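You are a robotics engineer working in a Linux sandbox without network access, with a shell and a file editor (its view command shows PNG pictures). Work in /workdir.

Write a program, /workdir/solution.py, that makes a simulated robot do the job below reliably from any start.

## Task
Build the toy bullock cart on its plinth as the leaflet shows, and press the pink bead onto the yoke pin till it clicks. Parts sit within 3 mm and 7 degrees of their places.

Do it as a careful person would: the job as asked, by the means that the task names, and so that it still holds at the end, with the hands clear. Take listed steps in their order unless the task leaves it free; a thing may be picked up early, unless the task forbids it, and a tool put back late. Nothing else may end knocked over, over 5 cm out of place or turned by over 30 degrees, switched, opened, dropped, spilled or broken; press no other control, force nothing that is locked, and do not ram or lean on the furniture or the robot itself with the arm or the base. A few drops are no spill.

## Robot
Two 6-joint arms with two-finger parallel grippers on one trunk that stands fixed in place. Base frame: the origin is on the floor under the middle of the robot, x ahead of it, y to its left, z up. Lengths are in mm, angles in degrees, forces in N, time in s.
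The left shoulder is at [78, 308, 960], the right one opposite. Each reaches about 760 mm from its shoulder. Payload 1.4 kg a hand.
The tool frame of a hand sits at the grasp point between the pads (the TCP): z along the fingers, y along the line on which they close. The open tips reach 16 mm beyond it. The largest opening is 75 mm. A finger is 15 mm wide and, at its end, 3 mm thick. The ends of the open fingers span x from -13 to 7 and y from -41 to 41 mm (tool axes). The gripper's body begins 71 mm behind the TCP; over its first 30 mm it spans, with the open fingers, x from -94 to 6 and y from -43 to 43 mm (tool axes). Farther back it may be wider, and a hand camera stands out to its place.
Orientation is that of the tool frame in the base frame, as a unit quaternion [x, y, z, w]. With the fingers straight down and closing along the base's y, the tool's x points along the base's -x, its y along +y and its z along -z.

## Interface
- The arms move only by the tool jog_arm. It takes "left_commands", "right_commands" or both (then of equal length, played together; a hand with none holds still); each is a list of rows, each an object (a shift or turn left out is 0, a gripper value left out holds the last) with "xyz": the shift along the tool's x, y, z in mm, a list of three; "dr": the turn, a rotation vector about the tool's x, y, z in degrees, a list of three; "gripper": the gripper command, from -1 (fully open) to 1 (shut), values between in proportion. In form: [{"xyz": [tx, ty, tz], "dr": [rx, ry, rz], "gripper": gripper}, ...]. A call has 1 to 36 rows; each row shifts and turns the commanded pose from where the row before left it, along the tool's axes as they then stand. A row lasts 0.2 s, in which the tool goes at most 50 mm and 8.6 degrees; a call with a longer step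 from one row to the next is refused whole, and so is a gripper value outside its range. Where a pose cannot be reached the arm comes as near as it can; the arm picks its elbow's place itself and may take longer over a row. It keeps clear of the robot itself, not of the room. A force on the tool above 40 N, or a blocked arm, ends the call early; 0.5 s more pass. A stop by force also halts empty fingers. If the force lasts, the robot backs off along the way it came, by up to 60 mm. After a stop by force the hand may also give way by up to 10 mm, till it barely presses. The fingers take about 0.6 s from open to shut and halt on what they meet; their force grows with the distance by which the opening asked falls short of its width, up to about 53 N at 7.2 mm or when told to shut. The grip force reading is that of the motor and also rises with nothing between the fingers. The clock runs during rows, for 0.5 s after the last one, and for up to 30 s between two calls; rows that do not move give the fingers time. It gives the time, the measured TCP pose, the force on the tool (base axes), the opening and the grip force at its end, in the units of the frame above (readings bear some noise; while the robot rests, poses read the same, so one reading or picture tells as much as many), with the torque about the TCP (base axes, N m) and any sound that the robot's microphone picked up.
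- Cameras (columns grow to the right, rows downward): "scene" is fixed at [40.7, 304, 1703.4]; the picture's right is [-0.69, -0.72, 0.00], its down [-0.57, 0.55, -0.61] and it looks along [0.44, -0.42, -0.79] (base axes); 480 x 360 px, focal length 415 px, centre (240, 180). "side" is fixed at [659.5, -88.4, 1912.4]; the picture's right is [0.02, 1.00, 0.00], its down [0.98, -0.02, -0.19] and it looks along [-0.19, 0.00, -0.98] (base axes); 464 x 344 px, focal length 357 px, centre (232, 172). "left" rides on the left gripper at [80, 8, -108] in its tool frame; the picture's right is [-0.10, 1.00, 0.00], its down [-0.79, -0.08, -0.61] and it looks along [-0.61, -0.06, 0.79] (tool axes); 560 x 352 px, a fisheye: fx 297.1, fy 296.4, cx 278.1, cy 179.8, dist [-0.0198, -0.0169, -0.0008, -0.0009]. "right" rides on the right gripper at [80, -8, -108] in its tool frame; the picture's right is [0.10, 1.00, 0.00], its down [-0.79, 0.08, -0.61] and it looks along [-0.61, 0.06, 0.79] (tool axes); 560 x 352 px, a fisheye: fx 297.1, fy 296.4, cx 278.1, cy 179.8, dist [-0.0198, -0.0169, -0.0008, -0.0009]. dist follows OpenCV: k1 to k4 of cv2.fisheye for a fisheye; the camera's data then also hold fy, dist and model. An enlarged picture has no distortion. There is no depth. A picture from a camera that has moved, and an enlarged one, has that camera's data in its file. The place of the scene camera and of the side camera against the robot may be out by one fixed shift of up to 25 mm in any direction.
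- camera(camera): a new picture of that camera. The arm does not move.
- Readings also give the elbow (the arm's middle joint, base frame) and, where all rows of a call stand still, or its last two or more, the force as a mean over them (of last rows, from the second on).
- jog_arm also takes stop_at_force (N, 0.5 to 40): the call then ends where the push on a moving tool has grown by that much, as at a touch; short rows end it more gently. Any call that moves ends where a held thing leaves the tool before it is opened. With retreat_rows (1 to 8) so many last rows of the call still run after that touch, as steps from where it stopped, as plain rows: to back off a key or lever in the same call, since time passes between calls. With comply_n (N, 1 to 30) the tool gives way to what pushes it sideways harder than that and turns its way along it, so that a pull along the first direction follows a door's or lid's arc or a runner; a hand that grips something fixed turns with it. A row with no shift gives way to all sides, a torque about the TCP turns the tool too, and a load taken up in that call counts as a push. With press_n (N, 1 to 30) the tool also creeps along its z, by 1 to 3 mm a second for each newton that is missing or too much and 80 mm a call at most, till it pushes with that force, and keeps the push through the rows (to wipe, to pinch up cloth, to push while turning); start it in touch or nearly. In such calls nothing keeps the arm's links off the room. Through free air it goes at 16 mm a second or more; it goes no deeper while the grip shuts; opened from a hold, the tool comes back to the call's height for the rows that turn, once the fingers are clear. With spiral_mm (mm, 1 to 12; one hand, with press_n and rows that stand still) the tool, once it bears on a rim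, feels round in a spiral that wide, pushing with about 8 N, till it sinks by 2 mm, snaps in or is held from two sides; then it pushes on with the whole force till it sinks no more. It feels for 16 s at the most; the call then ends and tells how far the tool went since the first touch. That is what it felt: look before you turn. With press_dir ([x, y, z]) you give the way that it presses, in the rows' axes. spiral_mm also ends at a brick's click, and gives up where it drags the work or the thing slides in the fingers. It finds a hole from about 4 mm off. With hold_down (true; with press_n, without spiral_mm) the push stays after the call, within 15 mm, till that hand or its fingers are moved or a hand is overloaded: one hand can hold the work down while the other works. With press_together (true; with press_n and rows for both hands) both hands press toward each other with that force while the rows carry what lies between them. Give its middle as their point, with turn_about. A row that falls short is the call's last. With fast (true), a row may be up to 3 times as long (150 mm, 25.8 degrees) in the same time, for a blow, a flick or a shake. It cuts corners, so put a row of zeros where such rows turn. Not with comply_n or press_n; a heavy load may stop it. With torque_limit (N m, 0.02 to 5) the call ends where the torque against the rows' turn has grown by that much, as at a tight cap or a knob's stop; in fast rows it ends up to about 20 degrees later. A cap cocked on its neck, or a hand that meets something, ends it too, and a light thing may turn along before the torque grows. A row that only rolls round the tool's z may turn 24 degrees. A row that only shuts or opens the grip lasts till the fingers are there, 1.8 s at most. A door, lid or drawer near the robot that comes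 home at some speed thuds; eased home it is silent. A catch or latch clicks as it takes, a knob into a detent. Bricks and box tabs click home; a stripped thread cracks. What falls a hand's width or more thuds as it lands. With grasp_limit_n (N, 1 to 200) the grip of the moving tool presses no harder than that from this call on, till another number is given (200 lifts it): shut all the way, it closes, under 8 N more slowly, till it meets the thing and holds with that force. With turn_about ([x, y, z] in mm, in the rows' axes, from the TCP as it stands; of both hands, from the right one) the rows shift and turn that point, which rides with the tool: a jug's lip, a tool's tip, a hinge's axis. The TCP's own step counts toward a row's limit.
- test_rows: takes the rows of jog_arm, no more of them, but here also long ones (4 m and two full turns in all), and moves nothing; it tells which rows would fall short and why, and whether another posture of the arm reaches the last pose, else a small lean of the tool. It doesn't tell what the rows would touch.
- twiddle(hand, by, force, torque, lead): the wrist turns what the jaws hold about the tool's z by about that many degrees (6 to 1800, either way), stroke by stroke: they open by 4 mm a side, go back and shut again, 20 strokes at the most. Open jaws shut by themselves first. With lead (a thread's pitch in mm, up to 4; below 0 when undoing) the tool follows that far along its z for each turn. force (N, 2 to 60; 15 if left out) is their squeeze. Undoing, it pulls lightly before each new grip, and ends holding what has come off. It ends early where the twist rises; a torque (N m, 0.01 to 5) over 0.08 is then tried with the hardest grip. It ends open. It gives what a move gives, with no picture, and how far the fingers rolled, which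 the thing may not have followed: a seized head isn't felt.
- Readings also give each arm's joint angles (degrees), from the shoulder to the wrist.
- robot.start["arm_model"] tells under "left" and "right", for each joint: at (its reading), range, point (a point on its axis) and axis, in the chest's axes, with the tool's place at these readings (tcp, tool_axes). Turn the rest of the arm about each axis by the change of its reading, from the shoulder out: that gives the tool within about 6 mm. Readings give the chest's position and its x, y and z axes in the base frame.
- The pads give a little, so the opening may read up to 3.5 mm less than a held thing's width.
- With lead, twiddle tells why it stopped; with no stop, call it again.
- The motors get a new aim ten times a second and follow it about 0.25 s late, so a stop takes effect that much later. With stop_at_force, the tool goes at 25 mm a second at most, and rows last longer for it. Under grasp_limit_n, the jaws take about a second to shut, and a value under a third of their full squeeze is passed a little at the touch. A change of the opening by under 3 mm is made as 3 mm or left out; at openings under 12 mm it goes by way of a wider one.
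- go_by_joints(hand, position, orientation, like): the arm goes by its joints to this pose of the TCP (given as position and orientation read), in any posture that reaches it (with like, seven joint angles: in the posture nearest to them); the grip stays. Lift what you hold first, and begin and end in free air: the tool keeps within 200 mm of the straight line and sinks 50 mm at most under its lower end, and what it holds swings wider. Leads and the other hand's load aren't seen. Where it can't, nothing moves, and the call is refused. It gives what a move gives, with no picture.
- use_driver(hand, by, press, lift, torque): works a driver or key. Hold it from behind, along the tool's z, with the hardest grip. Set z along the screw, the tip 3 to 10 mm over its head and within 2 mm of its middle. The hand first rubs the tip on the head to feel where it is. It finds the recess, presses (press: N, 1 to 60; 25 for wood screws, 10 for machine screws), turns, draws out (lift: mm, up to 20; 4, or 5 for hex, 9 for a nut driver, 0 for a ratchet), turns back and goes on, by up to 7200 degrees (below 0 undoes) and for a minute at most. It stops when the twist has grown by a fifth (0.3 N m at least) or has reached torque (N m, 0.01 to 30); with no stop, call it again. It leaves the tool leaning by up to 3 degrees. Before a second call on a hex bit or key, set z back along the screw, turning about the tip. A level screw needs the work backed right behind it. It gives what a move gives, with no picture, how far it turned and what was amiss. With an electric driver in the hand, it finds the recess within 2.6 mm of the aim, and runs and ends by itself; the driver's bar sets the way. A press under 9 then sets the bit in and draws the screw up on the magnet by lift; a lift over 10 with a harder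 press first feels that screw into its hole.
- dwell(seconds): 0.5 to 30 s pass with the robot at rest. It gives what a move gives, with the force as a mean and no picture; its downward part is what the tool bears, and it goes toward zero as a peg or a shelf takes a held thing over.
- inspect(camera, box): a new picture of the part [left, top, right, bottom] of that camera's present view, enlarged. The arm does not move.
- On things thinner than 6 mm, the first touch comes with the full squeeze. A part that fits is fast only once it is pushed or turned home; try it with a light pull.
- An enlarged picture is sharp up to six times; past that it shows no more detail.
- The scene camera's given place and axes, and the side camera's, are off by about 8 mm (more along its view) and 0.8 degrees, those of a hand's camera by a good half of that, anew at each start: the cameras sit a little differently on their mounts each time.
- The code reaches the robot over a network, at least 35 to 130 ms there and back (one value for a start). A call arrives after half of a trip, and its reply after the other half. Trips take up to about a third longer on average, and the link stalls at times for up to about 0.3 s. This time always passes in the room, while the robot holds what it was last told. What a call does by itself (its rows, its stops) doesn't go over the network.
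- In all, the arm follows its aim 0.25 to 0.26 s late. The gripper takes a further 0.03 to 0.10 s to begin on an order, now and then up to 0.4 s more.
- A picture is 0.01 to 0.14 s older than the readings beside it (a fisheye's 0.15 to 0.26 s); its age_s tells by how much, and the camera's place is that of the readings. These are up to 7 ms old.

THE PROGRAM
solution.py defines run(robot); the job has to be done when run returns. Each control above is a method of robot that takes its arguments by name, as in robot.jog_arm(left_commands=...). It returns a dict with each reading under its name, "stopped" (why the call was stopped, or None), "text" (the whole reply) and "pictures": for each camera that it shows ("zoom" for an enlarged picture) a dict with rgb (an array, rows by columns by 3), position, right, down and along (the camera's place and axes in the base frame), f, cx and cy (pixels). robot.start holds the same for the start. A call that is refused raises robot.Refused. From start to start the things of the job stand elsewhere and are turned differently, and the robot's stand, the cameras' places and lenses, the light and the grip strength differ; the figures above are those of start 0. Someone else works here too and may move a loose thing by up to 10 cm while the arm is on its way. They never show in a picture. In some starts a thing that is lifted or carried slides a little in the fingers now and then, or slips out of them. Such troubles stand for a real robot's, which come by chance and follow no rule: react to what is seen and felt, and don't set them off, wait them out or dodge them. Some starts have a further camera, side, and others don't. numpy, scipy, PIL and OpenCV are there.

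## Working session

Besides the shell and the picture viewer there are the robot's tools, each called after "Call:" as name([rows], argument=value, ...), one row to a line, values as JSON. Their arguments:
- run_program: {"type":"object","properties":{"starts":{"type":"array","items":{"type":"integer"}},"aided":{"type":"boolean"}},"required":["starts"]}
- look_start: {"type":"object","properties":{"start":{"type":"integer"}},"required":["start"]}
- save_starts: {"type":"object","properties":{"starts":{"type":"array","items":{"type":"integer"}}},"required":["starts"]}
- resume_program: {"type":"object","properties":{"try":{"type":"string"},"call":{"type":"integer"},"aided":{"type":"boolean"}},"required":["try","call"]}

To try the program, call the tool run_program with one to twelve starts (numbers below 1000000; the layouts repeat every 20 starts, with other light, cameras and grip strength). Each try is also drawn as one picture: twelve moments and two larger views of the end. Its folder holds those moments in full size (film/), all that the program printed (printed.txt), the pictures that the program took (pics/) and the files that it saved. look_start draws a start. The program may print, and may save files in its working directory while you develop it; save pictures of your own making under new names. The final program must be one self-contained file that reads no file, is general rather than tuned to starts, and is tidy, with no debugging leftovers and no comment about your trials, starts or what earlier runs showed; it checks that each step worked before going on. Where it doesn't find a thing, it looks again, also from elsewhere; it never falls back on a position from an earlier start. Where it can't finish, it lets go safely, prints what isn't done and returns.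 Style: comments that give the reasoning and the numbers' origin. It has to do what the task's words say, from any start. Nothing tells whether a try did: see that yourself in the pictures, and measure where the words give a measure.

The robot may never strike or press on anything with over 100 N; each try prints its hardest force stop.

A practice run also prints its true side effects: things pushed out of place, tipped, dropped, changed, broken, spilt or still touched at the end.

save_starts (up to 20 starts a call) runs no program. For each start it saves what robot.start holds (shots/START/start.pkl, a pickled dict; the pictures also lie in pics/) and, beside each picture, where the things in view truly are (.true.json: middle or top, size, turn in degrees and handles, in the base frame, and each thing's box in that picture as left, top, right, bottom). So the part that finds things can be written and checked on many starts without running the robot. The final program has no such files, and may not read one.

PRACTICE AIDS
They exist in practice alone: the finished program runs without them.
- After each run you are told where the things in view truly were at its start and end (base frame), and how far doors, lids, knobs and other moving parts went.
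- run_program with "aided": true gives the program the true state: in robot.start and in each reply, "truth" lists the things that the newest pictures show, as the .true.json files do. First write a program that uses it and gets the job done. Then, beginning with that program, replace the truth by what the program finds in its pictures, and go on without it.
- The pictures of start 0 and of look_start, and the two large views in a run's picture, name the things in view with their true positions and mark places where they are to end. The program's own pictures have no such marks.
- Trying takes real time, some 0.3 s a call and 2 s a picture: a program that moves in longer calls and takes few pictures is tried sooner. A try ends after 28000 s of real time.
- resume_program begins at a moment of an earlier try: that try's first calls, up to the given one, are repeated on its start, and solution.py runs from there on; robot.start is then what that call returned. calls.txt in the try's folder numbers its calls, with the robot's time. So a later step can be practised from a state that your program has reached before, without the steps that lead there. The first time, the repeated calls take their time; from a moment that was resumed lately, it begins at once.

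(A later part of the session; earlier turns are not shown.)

Call:
run_program(starts=[1,2])

```text
start 1: the program ran to its end; ended at 133 s after 97 calls; force stops 0; side effects: none; picture: runs/021_start1/film.png
truly, at the start (base frame, mm): cart plinth middle [547.0, -51.0, 777.0], turned -168.0 degrees; brass linchpin middle [442.0, 191.0, 761.0], turned -15.0 degrees; cart side rail middle [550.0, -269.0, 768.0], turned -85.0 degrees; cart wheel middle [492.0, 226.0, 785.0], turned -86.0 degrees; cart wheel middle [484.0, 350.0, 785.0], turned -86.0 degrees; brass linchpin middle [537.0, 113.0, 755.0], turned -44.0 degrees; cart side rail middle [594.0, -266.0, 768.0], turned -85.0 degrees; red cart stake middle [446.0, -286.0, 777.0], turned 95.0 degrees; wooden bullock middle [702.0, -401.0, 798.0], turned -39.0 degrees; yellow cart stake middle [442.0, -236.0, 777.0], turned 95.0 degrees; red cart stake middle [450.0, -336.0, 777.0], turned 95.0 degrees; red cart stake middle [491.0, -232.0, 777.0], turned 95.0 degrees; cart bed middle [603.0, 295.0, 782.0], turned -86.0 degrees; yellow cart stake middle [500.0, -332.0, 777.0], turned 95.0 degrees; red cart stake middle [495.0, -282.0, 777.0], turned 95.0 degrees; toy milk churn middle [349.0, -358.0, 752.0], turned 55.0 degrees
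truly, at the end (base frame, mm): cart plinth middle [547.0, -51.0, 777.0], turned -168.0 degrees; brass linchpin middle [448.0, 192.0, 760.0], turned -12.0 degrees; cart side rail middle [550.0, -269.0, 768.0], turned -85.0 degrees; cart wheel middle [492.0, 226.0, 785.0], turned -86.0 degrees; cart wheel middle [484.0, 351.0, 785.0], turned -86.0 degrees; brass linchpin middle [537.0, 113.0, 755.0], turned -44.0 degrees; cart side rail middle [594.0, -266.0, 768.0], turned -85.0 degrees; red cart stake middle [446.0, -286.0, 777.0], turned 95.0 degrees; wooden bullock middle [702.0, -401.0, 798.0], turned -39.0 degrees; yellow cart stake middle [442.0, -236.0, 777.0], turned 95.0 degrees; red cart stake middle [450.0, -336.0, 777.0], turned 95.0 degrees; red cart stake middle [491.0, -232.0, 777.0], turned 95.0 degrees; cart bed middle [603.0, 296.0, 782.0], turned -86.0 degrees; yellow cart stake middle [500.0, -332.0, 777.0], turned 95.0 degrees; red cart stake middle [495.0, -282.0, 777.0], turned 95.0 degrees; toy milk churn middle [349.0, -358.0, 752.0], turned 55.0 degrees
], [0.9, 0.2, -1.2]] [ 0.   -0.3   0.   -0.23 -0.16  0.  ] False
[77 106/120]       trim [[-0.3, -1.0, -1.5], [-0.3, -0.9, -1.6]] [ 0.   -0.29  0.    0.17 -0.16  0.  ] False
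[78 107/120]       trim [[-0.4, -0.1, -1.5], [-0.4, -0.2, -1.5]] [ 0.   -0.28  0.    0.    0.    0.  ] False
[82 112/124]       trim [[2.0, 2.1, -12.0]] [ 0.    1.22  0.   -1.11  0.   -0.36] False
[83 113/125]       trim [[-1.5, -1.1, -9.5]] [0.   0.72 0.   0.   0.17 0.  ] False
[84 115/126]       trim [[-1.2, -1.0, -7.9]] [0.   0.52 0.   0.   0.   0.  ] False
[85 116/126]       trim [[-0.6, -0.3, -3.4]] [ 0. -0.  0.  0.  0.  0.] True
[88 120/129]       trim [[2.1, -2.2, -11.0], [2.1, -1.9, -11.1]] [ 0.    1.11  0.   -0.32 -0.97 -0.07] False
[89 122/130]       trim [[0.4, -1.8, -5.4], [0.4, -1.6, -5.4]] [ 0.    0.    0.    0.05 -0.51  0.  ] False
[90 123/131]       trim [[-0.7, -0.4, -5.0], [-0.7, -0.4, -4.3]] [0. 0. 0. 0. 0. 0.] True
[93 128/134]       trim [[0.2, -1.3, -14.4]] [ 0.    1.34  0.   -0.32 -0.29  0.  ] False
[94 129/134]       trim [[-1.8, -2.0, -7.6]] [0.   0.35 0.   0.35 0.   0.  ] False
[95 130/135]       trim [[0.7, 0.0, -3.6]] [ 0.    0.    0.   -0.25  0.   -0.39] False
[96 132/136]       trim [[-0.2, -0.3, -3.2]] [ 0. -0.  0.  0.  0.  0.] True
RES [-7.6 -0.4  0.7] [ 2.  -5.2 -5.9] False 9 1 depth -2.3 miss [0.69 0.52] tilt [0.6 2.4 0.1]
RES [ 3.6 -3.1  1.8] [ 1.1 -0.9  1.4] True 2 1 depth -2.5 miss [0.26] tilt [-0.4  1.9 -1.5]
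RES [ 1.4 -1.6 -0.4] [ 0.9 -0.7 -0.7] True 4 1 depth -3.9 miss [0.38 0.35] tilt [ 0.1  2.4 -0. ]
RES [-0.6 -0.3  4.8] [-2.5 -1.  -0.9] True 3 1 depth -3.5 miss [1.02 0.84] tilt [-0.6  0.7  0.1]
RES [1.7 0.6 9. ] [-0.6 -2.8 -5.1] True 3 1 depth -6.2 miss [0.31] tilt [-0.5  2.  -0.3]
RES [ 1.8 -0.4  0.1] [2.8 0.1 3.9] True 5 1 depth -2.0 miss [0.3 0.2] tilt [-0.6  2.2 -0.1]
RES [-0.3 -2.4 -5.1] [-2.4 -1.5 -5.3] True 3 1 depth -2.7 miss [0.5] tilt [-1.1  1.3  0.3]
RES [-0.4  1.6 -0.7] [-1.7 -2.2 -2.8] True 8 1 depth -1.3 miss [0.42 0.33] tilt [-1.5  0.2 -0.1]
RES [ 2.3 -1.4  2.3] [-3.4 -2.2 -1. ] True 4 1 depth -2.1 miss [0.26] tilt [-0.5  0.7  0.2]
RES [-2.6  2.1  0.4] [-2.5 -1.6 -2.4] False 9 1 depth 0.6 miss [0.92 0.84] tilt [-2.4  0.1  0.1]
RES [0.5 2.6 5.8] [-1.2 -0.6  0.4] True 3 1 depth -1.9 miss [0.28] tilt [-1.1  0.5  0.6]
RES [-1.3  1.   0.3] [-2.1 -0.1 -0.5] True 2 1 depth -5.3 miss [1.28 0.99] tilt [-2.6  0.7  0.2]
RES [-0.3 -1.8 -1.2] [0.6 0.1 0.1] True 3 1 depth -5.6 miss [1.52] tilt [-2.3  1.4  0. ] [0.22 1.17 0.83 0.69 0.69 0.48]

start 2: the program ran to its end; ended at 130 s after 94 calls; force stops 0; side effects: none; picture: runs/021_start2/film.png
truly, at the start (base frame, mm): cart plinth middle [533.0, 16.0, 777.0], turned -88.0 degrees; brass linchpin middle [386.0, 473.0, 755.0], turned -66.0 degrees; cart side rail middle [502.0, -240.0, 768.0], turned -93.0 degrees; cart wheel middle [445.0, 256.0, 785.0], turned -90.0 degrees; cart wheel middle [445.0, 381.0, 785.0], turned -90.0 degrees; brass linchpin middle [490.0, 464.0, 755.0], turned -10.0 degrees; cart side rail middle [547.0, -242.0, 768.0], turned -93.0 degrees; red cart stake middle [396.0, -242.0, 777.0], turned 87.0 degrees; wooden bullock middle [595.0, -436.0, 798.0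], turned -140.0 degrees; yellow cart stake middle [399.0, -192.0, 777.0], turned 87.0 degrees; red cart stake middle [394.0, -292.0, 777.0], turned 87.0 degrees; red cart stake middle [449.0, -195.0, 777.0], turned 87.0 degrees; cart bed middle [560.0, 318.0, 782.0], turned -90.0 degrees; yellow cart stake middle [444.0, -295.0, 777.0], turned 87.0 degrees; red cart stake middle [446.0, -245.0, 777.0], turned 87.0 degrees; toy milk churn middle [449.0, -499.0, 753.0], turned -2.0 degrees
truly, at the end (base frame, mm): cart plinth middle [533.0, 16.0, 777.0], turned -88.0 degrees; brass linchpin middle [386.0, 473.0, 755.0], turned -66.0 degrees; cart side rail middle [502.0, -240.0, 768.0], turned -93.0 degrees; cart wheel middle [445.0, 256.0, 785.0], turned -90.0 degrees; cart wheel middle [445.0, 381.0, 785.0], turned -90.0 degrees; brass linchpin middle [490.0, 464.0, 755.0], turned -10.0 degrees; cart side rail middle [547.0, -242.0, 768.0], turned -93.0 degrees; red cart stake middle [396.0, -242.0, 777.0], turned 87.0 degrees; wooden bullock middle [595.0, -436.0, 798.0], turned -140.0 degrees; yellow cart stake middle [399.0, -192.0, 777.0], turned 87.0 degrees; red cart stake middle [394.0, -292.0, 777.0], turned 87.0 degrees; red cart stake middle [449.0, -195.0, 777.0], turned 87.0 degrees; cart bed middle [560.0, 318.0, 782.0], turned -90.0 degrees; yellow cart stake middle [444.0, -295.0, 777.0], turned 87.0 degrees; red cart stake middle [446.0, -245.0, 777.0], turned 87.0 degrees; toy milk churn middle [449.0, -499.0, 753.0], turned -2.0 degrees
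.    1.69  0.   -0.51 -0.87 -0.44] False
[79 111/97]       trim [[-0.7, -0.9, -4.1], [-0.8, -0.6, -6.2]] [ 0.    0.    0.   -0.17 -0.36  0.  ] False
[80 112/98]       trim [[-1.6, 1.4, -4.6], [-1.6, 1.5, -6.4]] [0.   0.   0.   0.32 0.   0.12] False
[81 114/99]       trim [[-0.3, 1.8, -4.4], [-0.3, 1.2, -6.5]] [ 0.    0.    0.    0.13  0.39 -0.26] False
[82 115/100]       trim [[0.2, 0.9, -4.2], [0.2, 1.1, -6.3]] [ 0.    0.    0.   -0.07  0.26  0.21] False
[83 116/101]       trim [[-1.1, -0.0, -4.3], [-1.1, 0.4, -5.8]] [ 0.    0.    0.    0.   -0.26  0.27] False
[84 118/102]       trim [[-0.6, 0.7, -4.3], [-0.6, 0.2, -6.0]] [0. 0. 0. 0. 0. 0.] True
[87 122/105]       trim [[2.9, -3.0, -6.9]] [ 0.    0.5   0.   -1.07 -0.25  0.  ] False
[88 123/106]       trim [[0.1, -0.2, -3.9]] [ 0.   -0.    0.   -0.16  0.   -0.2 ] False
[89 124/107]       trim [[-1.8, 0.8, -4.1]] [ 0.    0.    0.    0.27  0.   -0.3 ] False
[90 125/107]       trim [[-0.9, 1.3, -4.1]] [0.   0.   0.   0.1  0.   0.74] False
[91 126/108]       trim [[-0.6, -0.4, -3.6]] [ 0.   -0.    0.    0.    0.   -0.85] False
[92 128/109]       trim [[0.2, -0.1, -3.1]] [ 0.   -0.    0.   -0.15  0.    0.  ] False
[93 129/110]       trim [[-0.1, 0.4, -3.1]] [ 0. -0.  0.  0.  0.  0.] True
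RES [ 2.3 -1.1 -1. ] [-2.2  3.8 -3.9] True 3 1 depth -6.0 miss [1.62 1.71] tilt [ 0.5  0.6 -0.1]
RES [-0.   2.8  0.9] [-1.7  1.  -4. ] True 5 1 depth -2.1 miss [0.35] tilt [ 0.8  1.7 -0.2]
RES [2.4 6.1 0.2] [-2.   1.4 -5.5] True 3 1 depth -3.3 miss [0.73 0.68] tilt [ 0.3  1.4 -0. ]
RES [-2.6  0.5  2.7] [-3.1  0.2 -4.7] True 5 1 depth -5.4 miss [0.09] tilt [ 2.5  1.3 -1.4]
RES [ 1.2 -0.4  0. ] [-1.6  1.1  2.4] True 3 1 depth -1.5 miss [0.36 0.4 ] tilt [0.8 1.1 0. ]
RES [ 0.9 -1.  -0.4] [-0.6  1.3 -3.7] True 3 1 depth 3.3 miss [0.38] tilt [-0.  -0.2 -0.2]
RES [-2.6 -5.7 -2.1] [-2.8 -2.  -2.5] True 7 1 depth -6.2 miss [0.44 0.47] tilt [ 2.3 -0.5  0. ]
RES [ 0.7  2.1 -3.3] [-1.4  1.9 -2.9] True 5 1 depth -3.7 miss [0.92] tilt [0.2 1.6 0.2]
RES [ 1.5 -1.3  1.3] [-1.8  2.8 -7.3] True 6 1 depth 3.1 miss [1.05 0.88] tilt [ 0.5  0.8 -0.1]
RES [-0.4  1.9  3.5] [-3.5  1.1 -5.6] True 2 1 depth -3.5 miss [1.31] tilt [ 1.3  0.3 -0.2]
RES [-0.8  0.5  0.2] [ 0.9 -0.6  2.8] True 1 1 depth -4.2 miss [0.98 0.92] tilt [ 1.1  2.5 -0. ]
RES [-1.8 -3.3  2.4] [0.6 1.2 1.3] True 6 1 depth -3.6 miss [0.37 0.64] tilt [ 1.   2.1 -0.2]
RES [1.  1.8 6.7] [-1.9  2.  -2.3] True 6 1 depth -2.7 miss [0.41] tilt [ 0.4  1.3 -0.3] [0.21 1.12 0.74 0.8  0.55 0.69]
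```

```bash
cd /workdir && ls && wc -l src/*
```

```text
__pycache__
an1.py
an2.py
an3.py
build.py
cal.pkl
dev.py
fake.py
fit.py
hook.py
kin0.py
layouts.pkl
pics
rect.py
runs
sess.py
shots
solution.py
src
start0
t_plan.py
t_survey.py
tile.py
v
x1.py
x2.py
   301 src/a_geometry.py
   203 src/b_parts.py
   321 src/c_sight.py
   108 src/d_search.py
   198 src/e_world.py
   272 src/f_arm.py
   219 src/g_plan.py
   195 src/h_move.py
    98 src/i_job.py
  1915 total
```

```bash
cd /workdir && cat src/f_arm.py src/i_job.py
```

```text
# ---------------------------------------------------------------- the arms
# Joints: heading, shoulder, elbow, wrist pitch, wrist yaw, roll. The lengths are those of the robot's arm model.

UPPER_ARM, FOREARM, WRIST, TOOL = (0, 0, 264), (-60, 0, 245), (0, 0, 74), (44, 0, 166.3)
JOINT_AXES, LINKS = (Z, Y, Y, Y, -X, Z), ((20, 0, 0), UPPER_ARM, FOREARM, WRIST, (0, 0, 0), TOOL)
# The stops, less a margin. With the elbow straighter than this the hand sways for seconds, unseen by the readings.
LOWEST, HIGHEST = np.array([-120, -60, 36, -85, -80, -115]) * DEG, np.array([120, 110, 165, 85, 80, 115]) * DEG
# Friction holds a joint till its command leads by about this much (measured with small steps in free air).
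BAND = np.array([0.28, 1.3, 0.8, 0.7, 0.57, 0.52]) * DEG
TICK = 0.1 * DEG        # joints are read in such steps
OPEN = 75


def link_poses(side, joints):
    """The frames at the shoulder, elbow, wrist pitch, wrist centre (twice) and TCP."""
    pose, poses = shift(60, 300 * side, 960), []
    for axis, link, angle in zip(JOINT_AXES, LINKS, np.moveaxis(joints, -1, 0)):
        pose = pose @ turn(axis, angle) @ shift(link)
        poses.append(pose)
    return poses


def joints_for(side, poses):
    """The joint angles that give these TCP poses, with the elbow up; NaN beyond the arm's reach."""
    x, y, z = np.moveaxis(poses[..., :3, :3], (-1, -2), (0, 1))
    wrist = TOOL[0] * -x + TOOL[2] * -z + np.moveaxis(poses[..., :3, 3] - (60, 300 * side, 960), -1, 0)
    heading = np.arctan2(wrist[1], wrist[0])
    cos, sin = np.cos(heading), np.sin(heading)
    pitch = np.arctan2(cos * z[0] + sin * z[1], z[2]) % (2 * np.pi)
    yaw = np.arcsin(np.clip(cos * z[1] - sin * z[0], -1, 1))
    roll = np.arctan2(cos * x[1] - sin * x[0], cos * y[1] - sin * y[0])
    out = np.hypot(wrist[0], wrist[1]) - LINKS[0][0] - WRIST[2] * np.sin(pitch)
    up, upper, fore = wrist[2] - WRIST[2] * np.cos(pitch), UPPER_ARM[2], np.linalg.norm(FOREARM)
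    bend = (out ** 2 + up ** 2 - upper ** 2 - fore ** 2) / (2 * upper * fore)
    bend = np.arccos(np.where(abs(bend) < 1, bend, np.nan))
    shoulder = np.arctan2(out, up) - np.arctan2(fore * np.sin(bend), upper + fore * np.cos(bend))
    elbow = bend - np.arctan2(FOREARM[0], FOREARM[2])
    return np.stack([heading, shoulder, elbow, pitch - shoulder - elbow, yaw, roll], -1)


def strain(joints):
    """The cost of a posture: 0 well within the joints' ranges, rising toward their ends, infinite beyond."""
    room = np.minimum(joints - LOWEST, HIGHEST - joints) / DEG
    cost = np.sum(np.clip(1 - room / (10, 10, 22, 12, 20, 14), 0, 1) ** 2, -1)
    return np.where(np.all(room > 0, -1), 4 * cost, np.inf)


def camera_pose(data):
    axes = np.c_[data['right'], data['down'], data['along']]
    return frame(Rotation.from_matrix(axes).as_matrix(), data['position'])


class Camera(Node):
    """A camera; its given place is off by a little that stays the same throughout."""

    def __init__(self, world, robot, name, hand=None):
        super().__init__(world, name)
        self.robot, self.hand, self.lens = robot, hand, robot.start['pictures'][name]
        self.mount = camera_pose(self.lens) if hand is None else inverse(hand.reading) @ camera_pose(self.lens)
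        self.put(hand, self.mount, *((0.8, 16) if hand is None else (0.5, 3.5)))

    def zoom(self, points):
        """An enlarged picture that holds these points, as far as they are in view."""
        lens, size = self.lens, np.array(self.lens['rgb'].shape[1::-1])
        seen = carry(inverse(self.pose()), points)
        off_axis = np.minimum(angle_between(seen, Z), 80 * DEG)[:, None]
        pixels = (lens['cx'], lens['cy']) + lens['f'] * unit(seen[:, :2]) * (off_axis if 'dist' in lens else np.tan(off_axis))
        low, high = np.clip(pixels.min(0), 0, size), np.clip(pixels.max(0), 0, size)
        half = np.maximum((high - low) / 2, size / 12)          # it is sharp up to six times
        middle = np.clip((low + high) / 2, half, size - half)
        data = self.robot.inspect(camera=self.name, box=[int(v) for v in (*middle - half, *middle + half)])['pictures']['zoom']
        return Picture(data, self)


class Hand(Node):
    """An arm. Its node is the true tool frame: the reading, turned and shifted about the TCP (in base axes) by an
    error of which one part lasts and one part wanders as the arm moves."""

    LASTING, WANDERING = np.repeat([3.5 * DEG, 6], 3), np.repeat([1.1 * DEG, 3.5], 3)
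    SETTLE = 2      # rows of rest after a move; before that the hand still swings and pictures lag

    def __init__(self, world, robot, name):
        super().__init__(world, name, size=12)
        self.robot, self.side, self.held = robot, 1 if name == 'left' else -1, None
        self.errors, self.reading = np.zeros(12), None
        world.spread[self.slots, self.slots] = np.diag(np.r_[self.LASTING, self.WANDERING] ** 2)
        self.fingers = [Node(world, 'finger', finger_shape(side), 0) for side in (1, -1)]
        palm = Node(world, 'palm', palm_shape(), 0)
        self.limbs = [Node(world, 'limb', Shape([rod('unknown', -np.array(link), (0, 0, 0), 50)], 30, 30), 0) for link in LINKS[1:4]]
        for node in self.fingers + [palm]:
            node.parent = self
        self.body = self.fingers + [palm] + self.limbs
        world.scenery += self.body
        self.take_in(robot.start)
        self.camera = Camera(world, robot, name, self)
        self.aim, self.band, self.aim_known = self.joints.copy(), BAND.copy(), np.zeros(6, bool)

    def motion(self):
        motion = np.zeros((6, len(self.belief.spread)))
        motion[:, self.slots] = np.tile(adjoint(shift(self.local[:3, 3])), 2)
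        return motion

    def correct(self, step):
        self.errors = self.errors + step
        self.local = self.true_pose(self.reading)

    def true_pose(self, reading, sign=1):
        """The true pose at a reading, or with sign -1 the reading at a true pose."""
        error = sign * (self.errors[:6] + self.errors[6:])
        return frame(turn(error[:3])[:3, :3] @ reading[..., :3, :3], reading[..., :3, 3] + error[3:])

    def joints_for(self, poses):
        return joints_for(self.side, self.true_pose(poses, -1))

    def read(self, reading):
        """Takes a new reading of the pose. The wandering error is renewed over some 200 mm of travel."""
        if self.reading is not None:
            step = inverse(self.reading) @ reading
            keep = np.exp(-(np.linalg.norm(step[:3, 3]) + 200 * np.linalg.norm(rotvec(step))) / 200)
            slots, spread = slice(self.slots.start + 6, self.slots.stop), self.belief.spread
            spread[slots] *= keep
            spread[:, slots] *= keep
            spread[slots, slots] += np.diag(self.WANDERING ** 2 * (1 - keep ** 2))
            self.errors = self.errors * np.repeat([1, keep], 6)
        self.reading, self.local = reading, self.true_pose(reading)

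    def take_in(self, reply):
        """Takes the pose from the joints' readings; the reading of the pose itself has more noise."""
        heading, shoulder, _, elbow, pitch, yaw, roll = np.array(reply[self.name + '_joint angles']) * DEG
        self.joints = np.array([-self.side * heading, shoulder, elbow, pitch, self.side * (yaw - 90 * DEG), -self.side * roll])
        self.read(link_poses(self.side, self.joints)[-1])
        self.width, self.force = reply[self.name + '_grip_width'], np.array(reply[self.name + '_ft_force'])
        for finger, side in zip(self.fingers, (1, -1)):
            finger.local = shift(0, side * self.width / 2, 0)
        for limb, pose in zip(self.limbs, link_poses(self.side, self.joints)[1:]):
            limb.local = pose

    def rows(self, aims, pace):
        """Rows that take the command through these postures, straight in the joints."""
        joints = [self.aim]
        for aim in aims:
            for count in itertools.count(1):
                poses = link_poses(self.side, np.linspace(joints[-1], aim, count + 1))[-1]
                moves = inverse(poses[:-1]) @ poses[1:]
                size = max(np.linalg.norm(moves[:, :3, 3], axis=1).max() / 48, np.linalg.norm(rotvec(moves), axis=1).max() / (8.4 * DEG))
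                if size < pace:
                    break
            joints += list(np.linspace(joints[-1], aim, count + 1)[1:])
        poses = link_poses(self.side, np.array(joints))[-1]
        moves = inverse(poses[:-1]) @ poses[1:]
        return [{'xyz': xyz, 'dr': dr} for xyz, dr in zip(moves[:, :3, 3].tolist(), (rotvec(moves) / DEG).tolist())]

    def send(self, rows, **options):
        """Plays rows; tells why they were stopped, if they were."""
        for first in range(0, len(rows), 36):
            self.reply = self.robot.jog_arm(**{self.name + '_commands': rows[first:first + 36]}, **options)
            self.take_in(self.reply)
            if self.reply['stopped'] or 'press_n' in options:       # the robot has set the command by itself
                self.aim, self.aim_known = self.joints.copy(), np.zeros(6, bool)
                return self.reply['stopped']

    def follow(self, path, pace=1.0, opening=None, free=True):
        """Goes through these postures. Each joint's command leads by what friction takes in its direction, and by
        nothing where it is to stand; at a slow pace that lead is taken up first, so that the joints start together."""
        aims, last, far = [self.aim], self.joints, np.sum(abs(np.diff([self.joints, *path], axis=0))) > 15 * DEG
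        for joints in path:
            change = joints - last
            ways = np.sign(change) * (abs(change) > TICK)
            if pace < 1 and np.any(abs(last + 0.9 * ways * self.band - aims[-1]) > 0.6 * self.band):
                aims.append(last + 0.9 * ways * self.band)
            aims.append(joints + ways * self.band)
            last = joints
        rows = self.rows(aims[1:], pace) + [{} for _ in range(self.SETTLE if far else 1)]
        if opening is not None:
            rows[0]['gripper'] = 1 - 2 * opening / OPEN
        self.aim = aims[-1]
        stopped = self.send(rows)
        if free and not stopped:
            self.learn_friction(ways * (abs(change) > 3 * TICK), last - self.joints, 0.25)
        return stopped

    def learn_friction(self, ways, miss, gain):
        """A joint that falls short has its command elsewhere than reckoned, or a wider band."""
        self.aim = self.aim - abs(ways) * np.where(self.aim_known, gain, 0.8) * miss
        self.band = np.clip(self.band + 0.3 * gain * self.aim_known * ways * miss, 0.7 * BAND, 1.6 * BAND)
        self.aim_known |= ways != 0

    def nudge(self, change):
        """Turns some joints a little while friction holds the rest. From rest a joint jumps by half a degree at least,
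        so smaller turns are made by a pulse of one row: the drive passes on 0.6 of that, and the joint makes 0.7 of
        what lies beyond its band."""
        start, ways, small = self.joints, np.sign(change), abs(change) < 0.65 * DEG
        change = np.where(small, change, change - 0.15 * DEG * ways)        # going too far would cost more
        lead = np.where(small, (change / 0.7 + ways * self.band) / 0.6, change + ways * self.band)
        aims = [start + lead, start + ~small * lead, start + ~small * change]
        if np.any(abs(self.aim - start) > 0.5 * self.band):
            aims.insert(0, start)
        rows = self.rows(aims, 1)
        self.aim = aims[-1]
        self.send(rows)
        miss = start + change - self.joints + 0.5 * TICK * ways * (self.joints == start)
        self.learn_friction(ways, miss / np.where(small, 0.7, 1), np.where(small, 0.45, 0.25))

    def line(self, start, end):
        """Postures along the straight line between two true poses."""
        count = int(np.linalg.norm(end[:3, 3] - start[:3, 3]) / 30) + 1
        shares = np.arange(1, count + 1) / count
        path = self.joints_for(shift(np.outer(shares, end[:3, 3] - start[:3, 3])) @ start @ turn(rotvec(inverse(start) @ end), shares))
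        # Planning keeps a margin that may be used up here.
        if not np.all((path > LOWEST - np.array([3, 3, 10, 3, 6, 3]) * DEG) & (path < HIGHEST + 3 * DEG)):
            raise Trouble(f'the {self.name} arm does not reach')
        return list(path)

    def slide(self, *poses, pace=0.6, **options):
        """Goes to true poses in straight lines."""
        stopped = self.follow(sum(map(self.line, (self.pose(), *poses), poses), []), pace, **options)
        if stopped:
            raise Trouble(f'the {self.name} hand was stopped: {stopped}')

    def rates(self, points):
        """How points that ride on the tool move as each joint turns (joints, points, 3)."""
        places = carry(self.true_pose(link_poses(self.side, self.joints + 1e-4 * np.eye(7, 6))[-1]), points)
        return (places[:6] - places[6]) / 1e-4

    def leader(self, points, way):
        """The joint that moves these points most nearly along that line, and by how much for each radian."""
        rates = self.rates(points).mean(1)
        joint = np.argmax(abs(unit(rates[:5]) @ way))
        return joint, rates[joint] @ way

    def fewest_turns(self, points, miss, tolerance, way=None):
        """The change of joints that makes up for the miss of these points best, counting the scatter and the tilt that
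        each joint brings. If a way is given, the joint that leads along it is free, and only the miss across it counts."""
        rates, free = self.rates(points), [] if way is None else [self.leader(points, way)[0]]
        if way is not None:
            rates, miss = (v - ((v - v.mean(-2, keepdims=True)) @ way)[..., None] * way for v in (rates, miss))
        scatter = (TICK * np.array([3, 1.5, 1.5, 1, 1, 1])) ** 2 * dot(rates, rates).mean(1) + 0.02      # J1 also has play
        best = (np.inf, None)
        for count in range(4):
            for joints in itertools.combinations([joint for joint in range(6) if joint not in free], count):
                joints, change = list(joints), np.zeros(6)
                change[joints + free] = np.linalg.lstsq(rates[joints + free].reshape(-1, miss.size).T, miss.ravel(), 1e-6)[0]
                left = np.linalg.norm(miss - np.tensordot(change, rates, 1), axis=1).max()
                if count == 0 and left < tolerance:
                    return change, True
                tilt = np.linalg.norm([change[0], change[1:4].sum(), change[4], 0.4 * change[5]]) / DEG
                cost = (left / tolerance) ** 2 + 0.12 * (scatter[joints].sum() + tilt ** 2) / tolerance ** 2
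                if count and cost < best[0]:
                    best = cost, change
        return best[1], False

    def trim(self, points, targets, tolerance, way=None, gap=0):
        """Brings points that ride on the tool to their targets, step by step and with as few joints as will do,
        while friction holds the others. With a way (outward), they stop about that gap short of the targets, where
        one joint alone can take them on: its path is then free of scatter."""
        for _ in range(9):
            change, done = self.fewest_turns(points, targets - carry(self.pose(), points), tolerance, way)
            if way is not None:
                joint, rate = self.leader(points, way)
                change[joint] += gap / rate
                change[joint] *= abs(change[joint] * rate) > 0.45 * gap
                done = done and change[joint] == 0
            log('      trim', (targets - carry(self.pose(), points)).round(1).tolist(), (change / DEG).round(2), done)
            if done:
                return True
            self.nudge(change * (abs(change) > 0.3 * TICK))
        return False

    def grip(self, opening):
        self.send([{'gripper': 1 - 2 * opening / OPEN}, {}])


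# ---------------------------------------------------------------- picking and placing

class Job(Robot):
    def span(self, hand, part):
        """Points that a picture of the part at the fingertips has to hold."""
        return np.vstack([carry(part.pose(), part.shape.extremes), around(part.middle(), 45), around(hand.pose()[:3, 3], 40)])

    def pick(self, part, goals):
        """Takes a part in a way that leads to one of its goals. Returns the hand and the route."""
        world = self.world
        self.locate(part)
        for spare in (14, 8):
            route = Route(world, self.hands, part, goals, spare)
            stuck = part.parent is not None and len(part.kind.copies) == Kind.ROUND
            choice = route.pick(Station(None, part.pose(), Z, 11 if stuck else 0), 0)
            if choice:
                break
        else:
            raise Trouble(f'there is no way to take the {part.name} to its place')
        hand, number, grasp = choice
        width, planned = route.grasps.widths[number], part.pose()
        log('pick', part.name, hand.name, 'cost %.1f' % route.cost, 'direct' if route.next in goals else 'via', 'w %.1f' % width,
            'tool z', (planned @ grasp)[:3, 2].round(2), 'q', (hand.joints_for(planned @ grasp) / DEG).round())
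        self.travel(hand, hand.joints_for(planned @ grasp @ shift(-BACK_OFF * Z)), route.opening(width, None))
        part.loosen(1.5, 0.7)
        if self.look(hand.camera, self.span(hand, part)).support.get(part, 0) < 0.8 * world.SURE:
            part.checked = False
            raise Trouble(f'the {part.name} is not where it was')
        error = inverse(hand.pose() @ shift(BACK_OFF * Z)) @ part.pose() @ grasp
        path = [part.pose() @ grasp @ shift(-0.8 * BACK_OFF * Z)] if np.linalg.norm(error[:2, 3]) > 2.5 else []
        for _ in range(4):
            stopped = hand.slide(*path, part.pose() @ grasp)
            if stopped:
                hand.slide(hand.pose() @ shift(-BACK_OFF * Z))
                raise Trouble(f'the hand did not get to the {part.name}: {stopped}')
            part.loosen(1, 0.3)
            self.look(hand.camera, self.span(hand, part))
            error, path = inverse(hand.pose()) @ part.pose() @ grasp, []
            log('  grasp error', error[:3, 3].round(1), (rotvec(error) / DEG).round(1))
            if np.all(abs(error[:3, 3]) < (2, 1.8, 1.5 + 0.15 * (11.5 - route.grasps.depths[number]))):
                break
        hand.grip(0)
        log('  width', hand.width)
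        if not -4.5 < hand.width - width < 2.5:
            hand.grip(route.opening(width, None))
            hand.slide(hand.pose() @ shift(-BACK_OFF * Z))
            part.checked = False
            raise Trouble(f'the fingers closed to {hand.width:.0f} mm on the {part.name}, not to {width:.0f} mm')
        part.hand_over(hand)
        part.local = shift(-error[1, 3] * Y) @ part.local
        part.loosen(np.array([2.5, 2.5, 2.5]), np.array([0.6, 1, 0.6]))
        hand.held = part
        hand.slide(shift(35 * Z) @ hand.pose())
        self.look(hand.camera, self.span(hand, part))
        log('  in hand', (part.local @ grasp)[:3, 3].round(1), (rotvec(part.local @ grasp) / DEG).round(1))
        return hand, route

    def put_down(self, hand, station, copy):
        part = hand.held

        def tool(gap):
            return shift(gap * station.way_out()) @ station.pose() @ copy @ inverse(part.local)

        self.travel(hand, hand.joints_for(tool(25)))
        self.look(hand.camera, around(part.middle(), part.shape.reach + 80))
        hand.slide(tool(-2), free=False)
        self.release(hand, station)

    def release(self, hand, station):
        part, hand.held = hand.held, None
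        part.hand_over(station.base)
        hand.grip(np.clip(hand.width + 9, 13, OPEN))
        hand.slide(hand.pose() @ shift(-BACK_OFF * Z))
        part.loosen(3, 2)
        self.look(hand.camera, around(part.middle(), part.shape.reach + 40))

    def plinth_station(self):
        """Crosswise between the trays and near the table's edge, both arms reach every place on the cart."""
        world = self.world
        room, edge = Room(world, world.plinth), world.table.shape.points[:, 0].min()
        x, y, yaw = (grid.ravel() for grid in np.meshgrid(np.arange(80, 260, 10), np.arange(-100, 160, 10), np.arange(-10, 11, 5)))
        poses = world.table.pose() @ shift(np.c_[edge + x, y, 0 * x]) @ turn(Z, (yaw - 90) * DEG)
        points = room.tree.data[::3]
        points = points[(abs(points[:, 1]) < 400) & (points[:, 2] < TABLE_TOP + 40)]
        gaps = np.array([(abs(carry(inverse(pose), points)[:, :2]) - PLINTH_HALF - (0, 15)).max(1).min() for pose in poses])
        costs = abs(poses[:, 0, 3] - 390) / 25 + abs(poses[:, 1, 3] + 30) / 50 + abs(yaw) / 10 + 6 * np.exp(-gaps / 12)
        log('plinth to', poses[costs.argmin(), :3, 3].round(), yaw[costs.argmin()], 'gap', gaps[costs.argmin()])
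        return Station(None, poses[costs.argmin()])

    def survey(self):
        world = self.world
        self.search([world.left_tray, world.right_tray, world.plinth] + world.parts[len(world.racked):])


def log(*words):
    print(*words)
```

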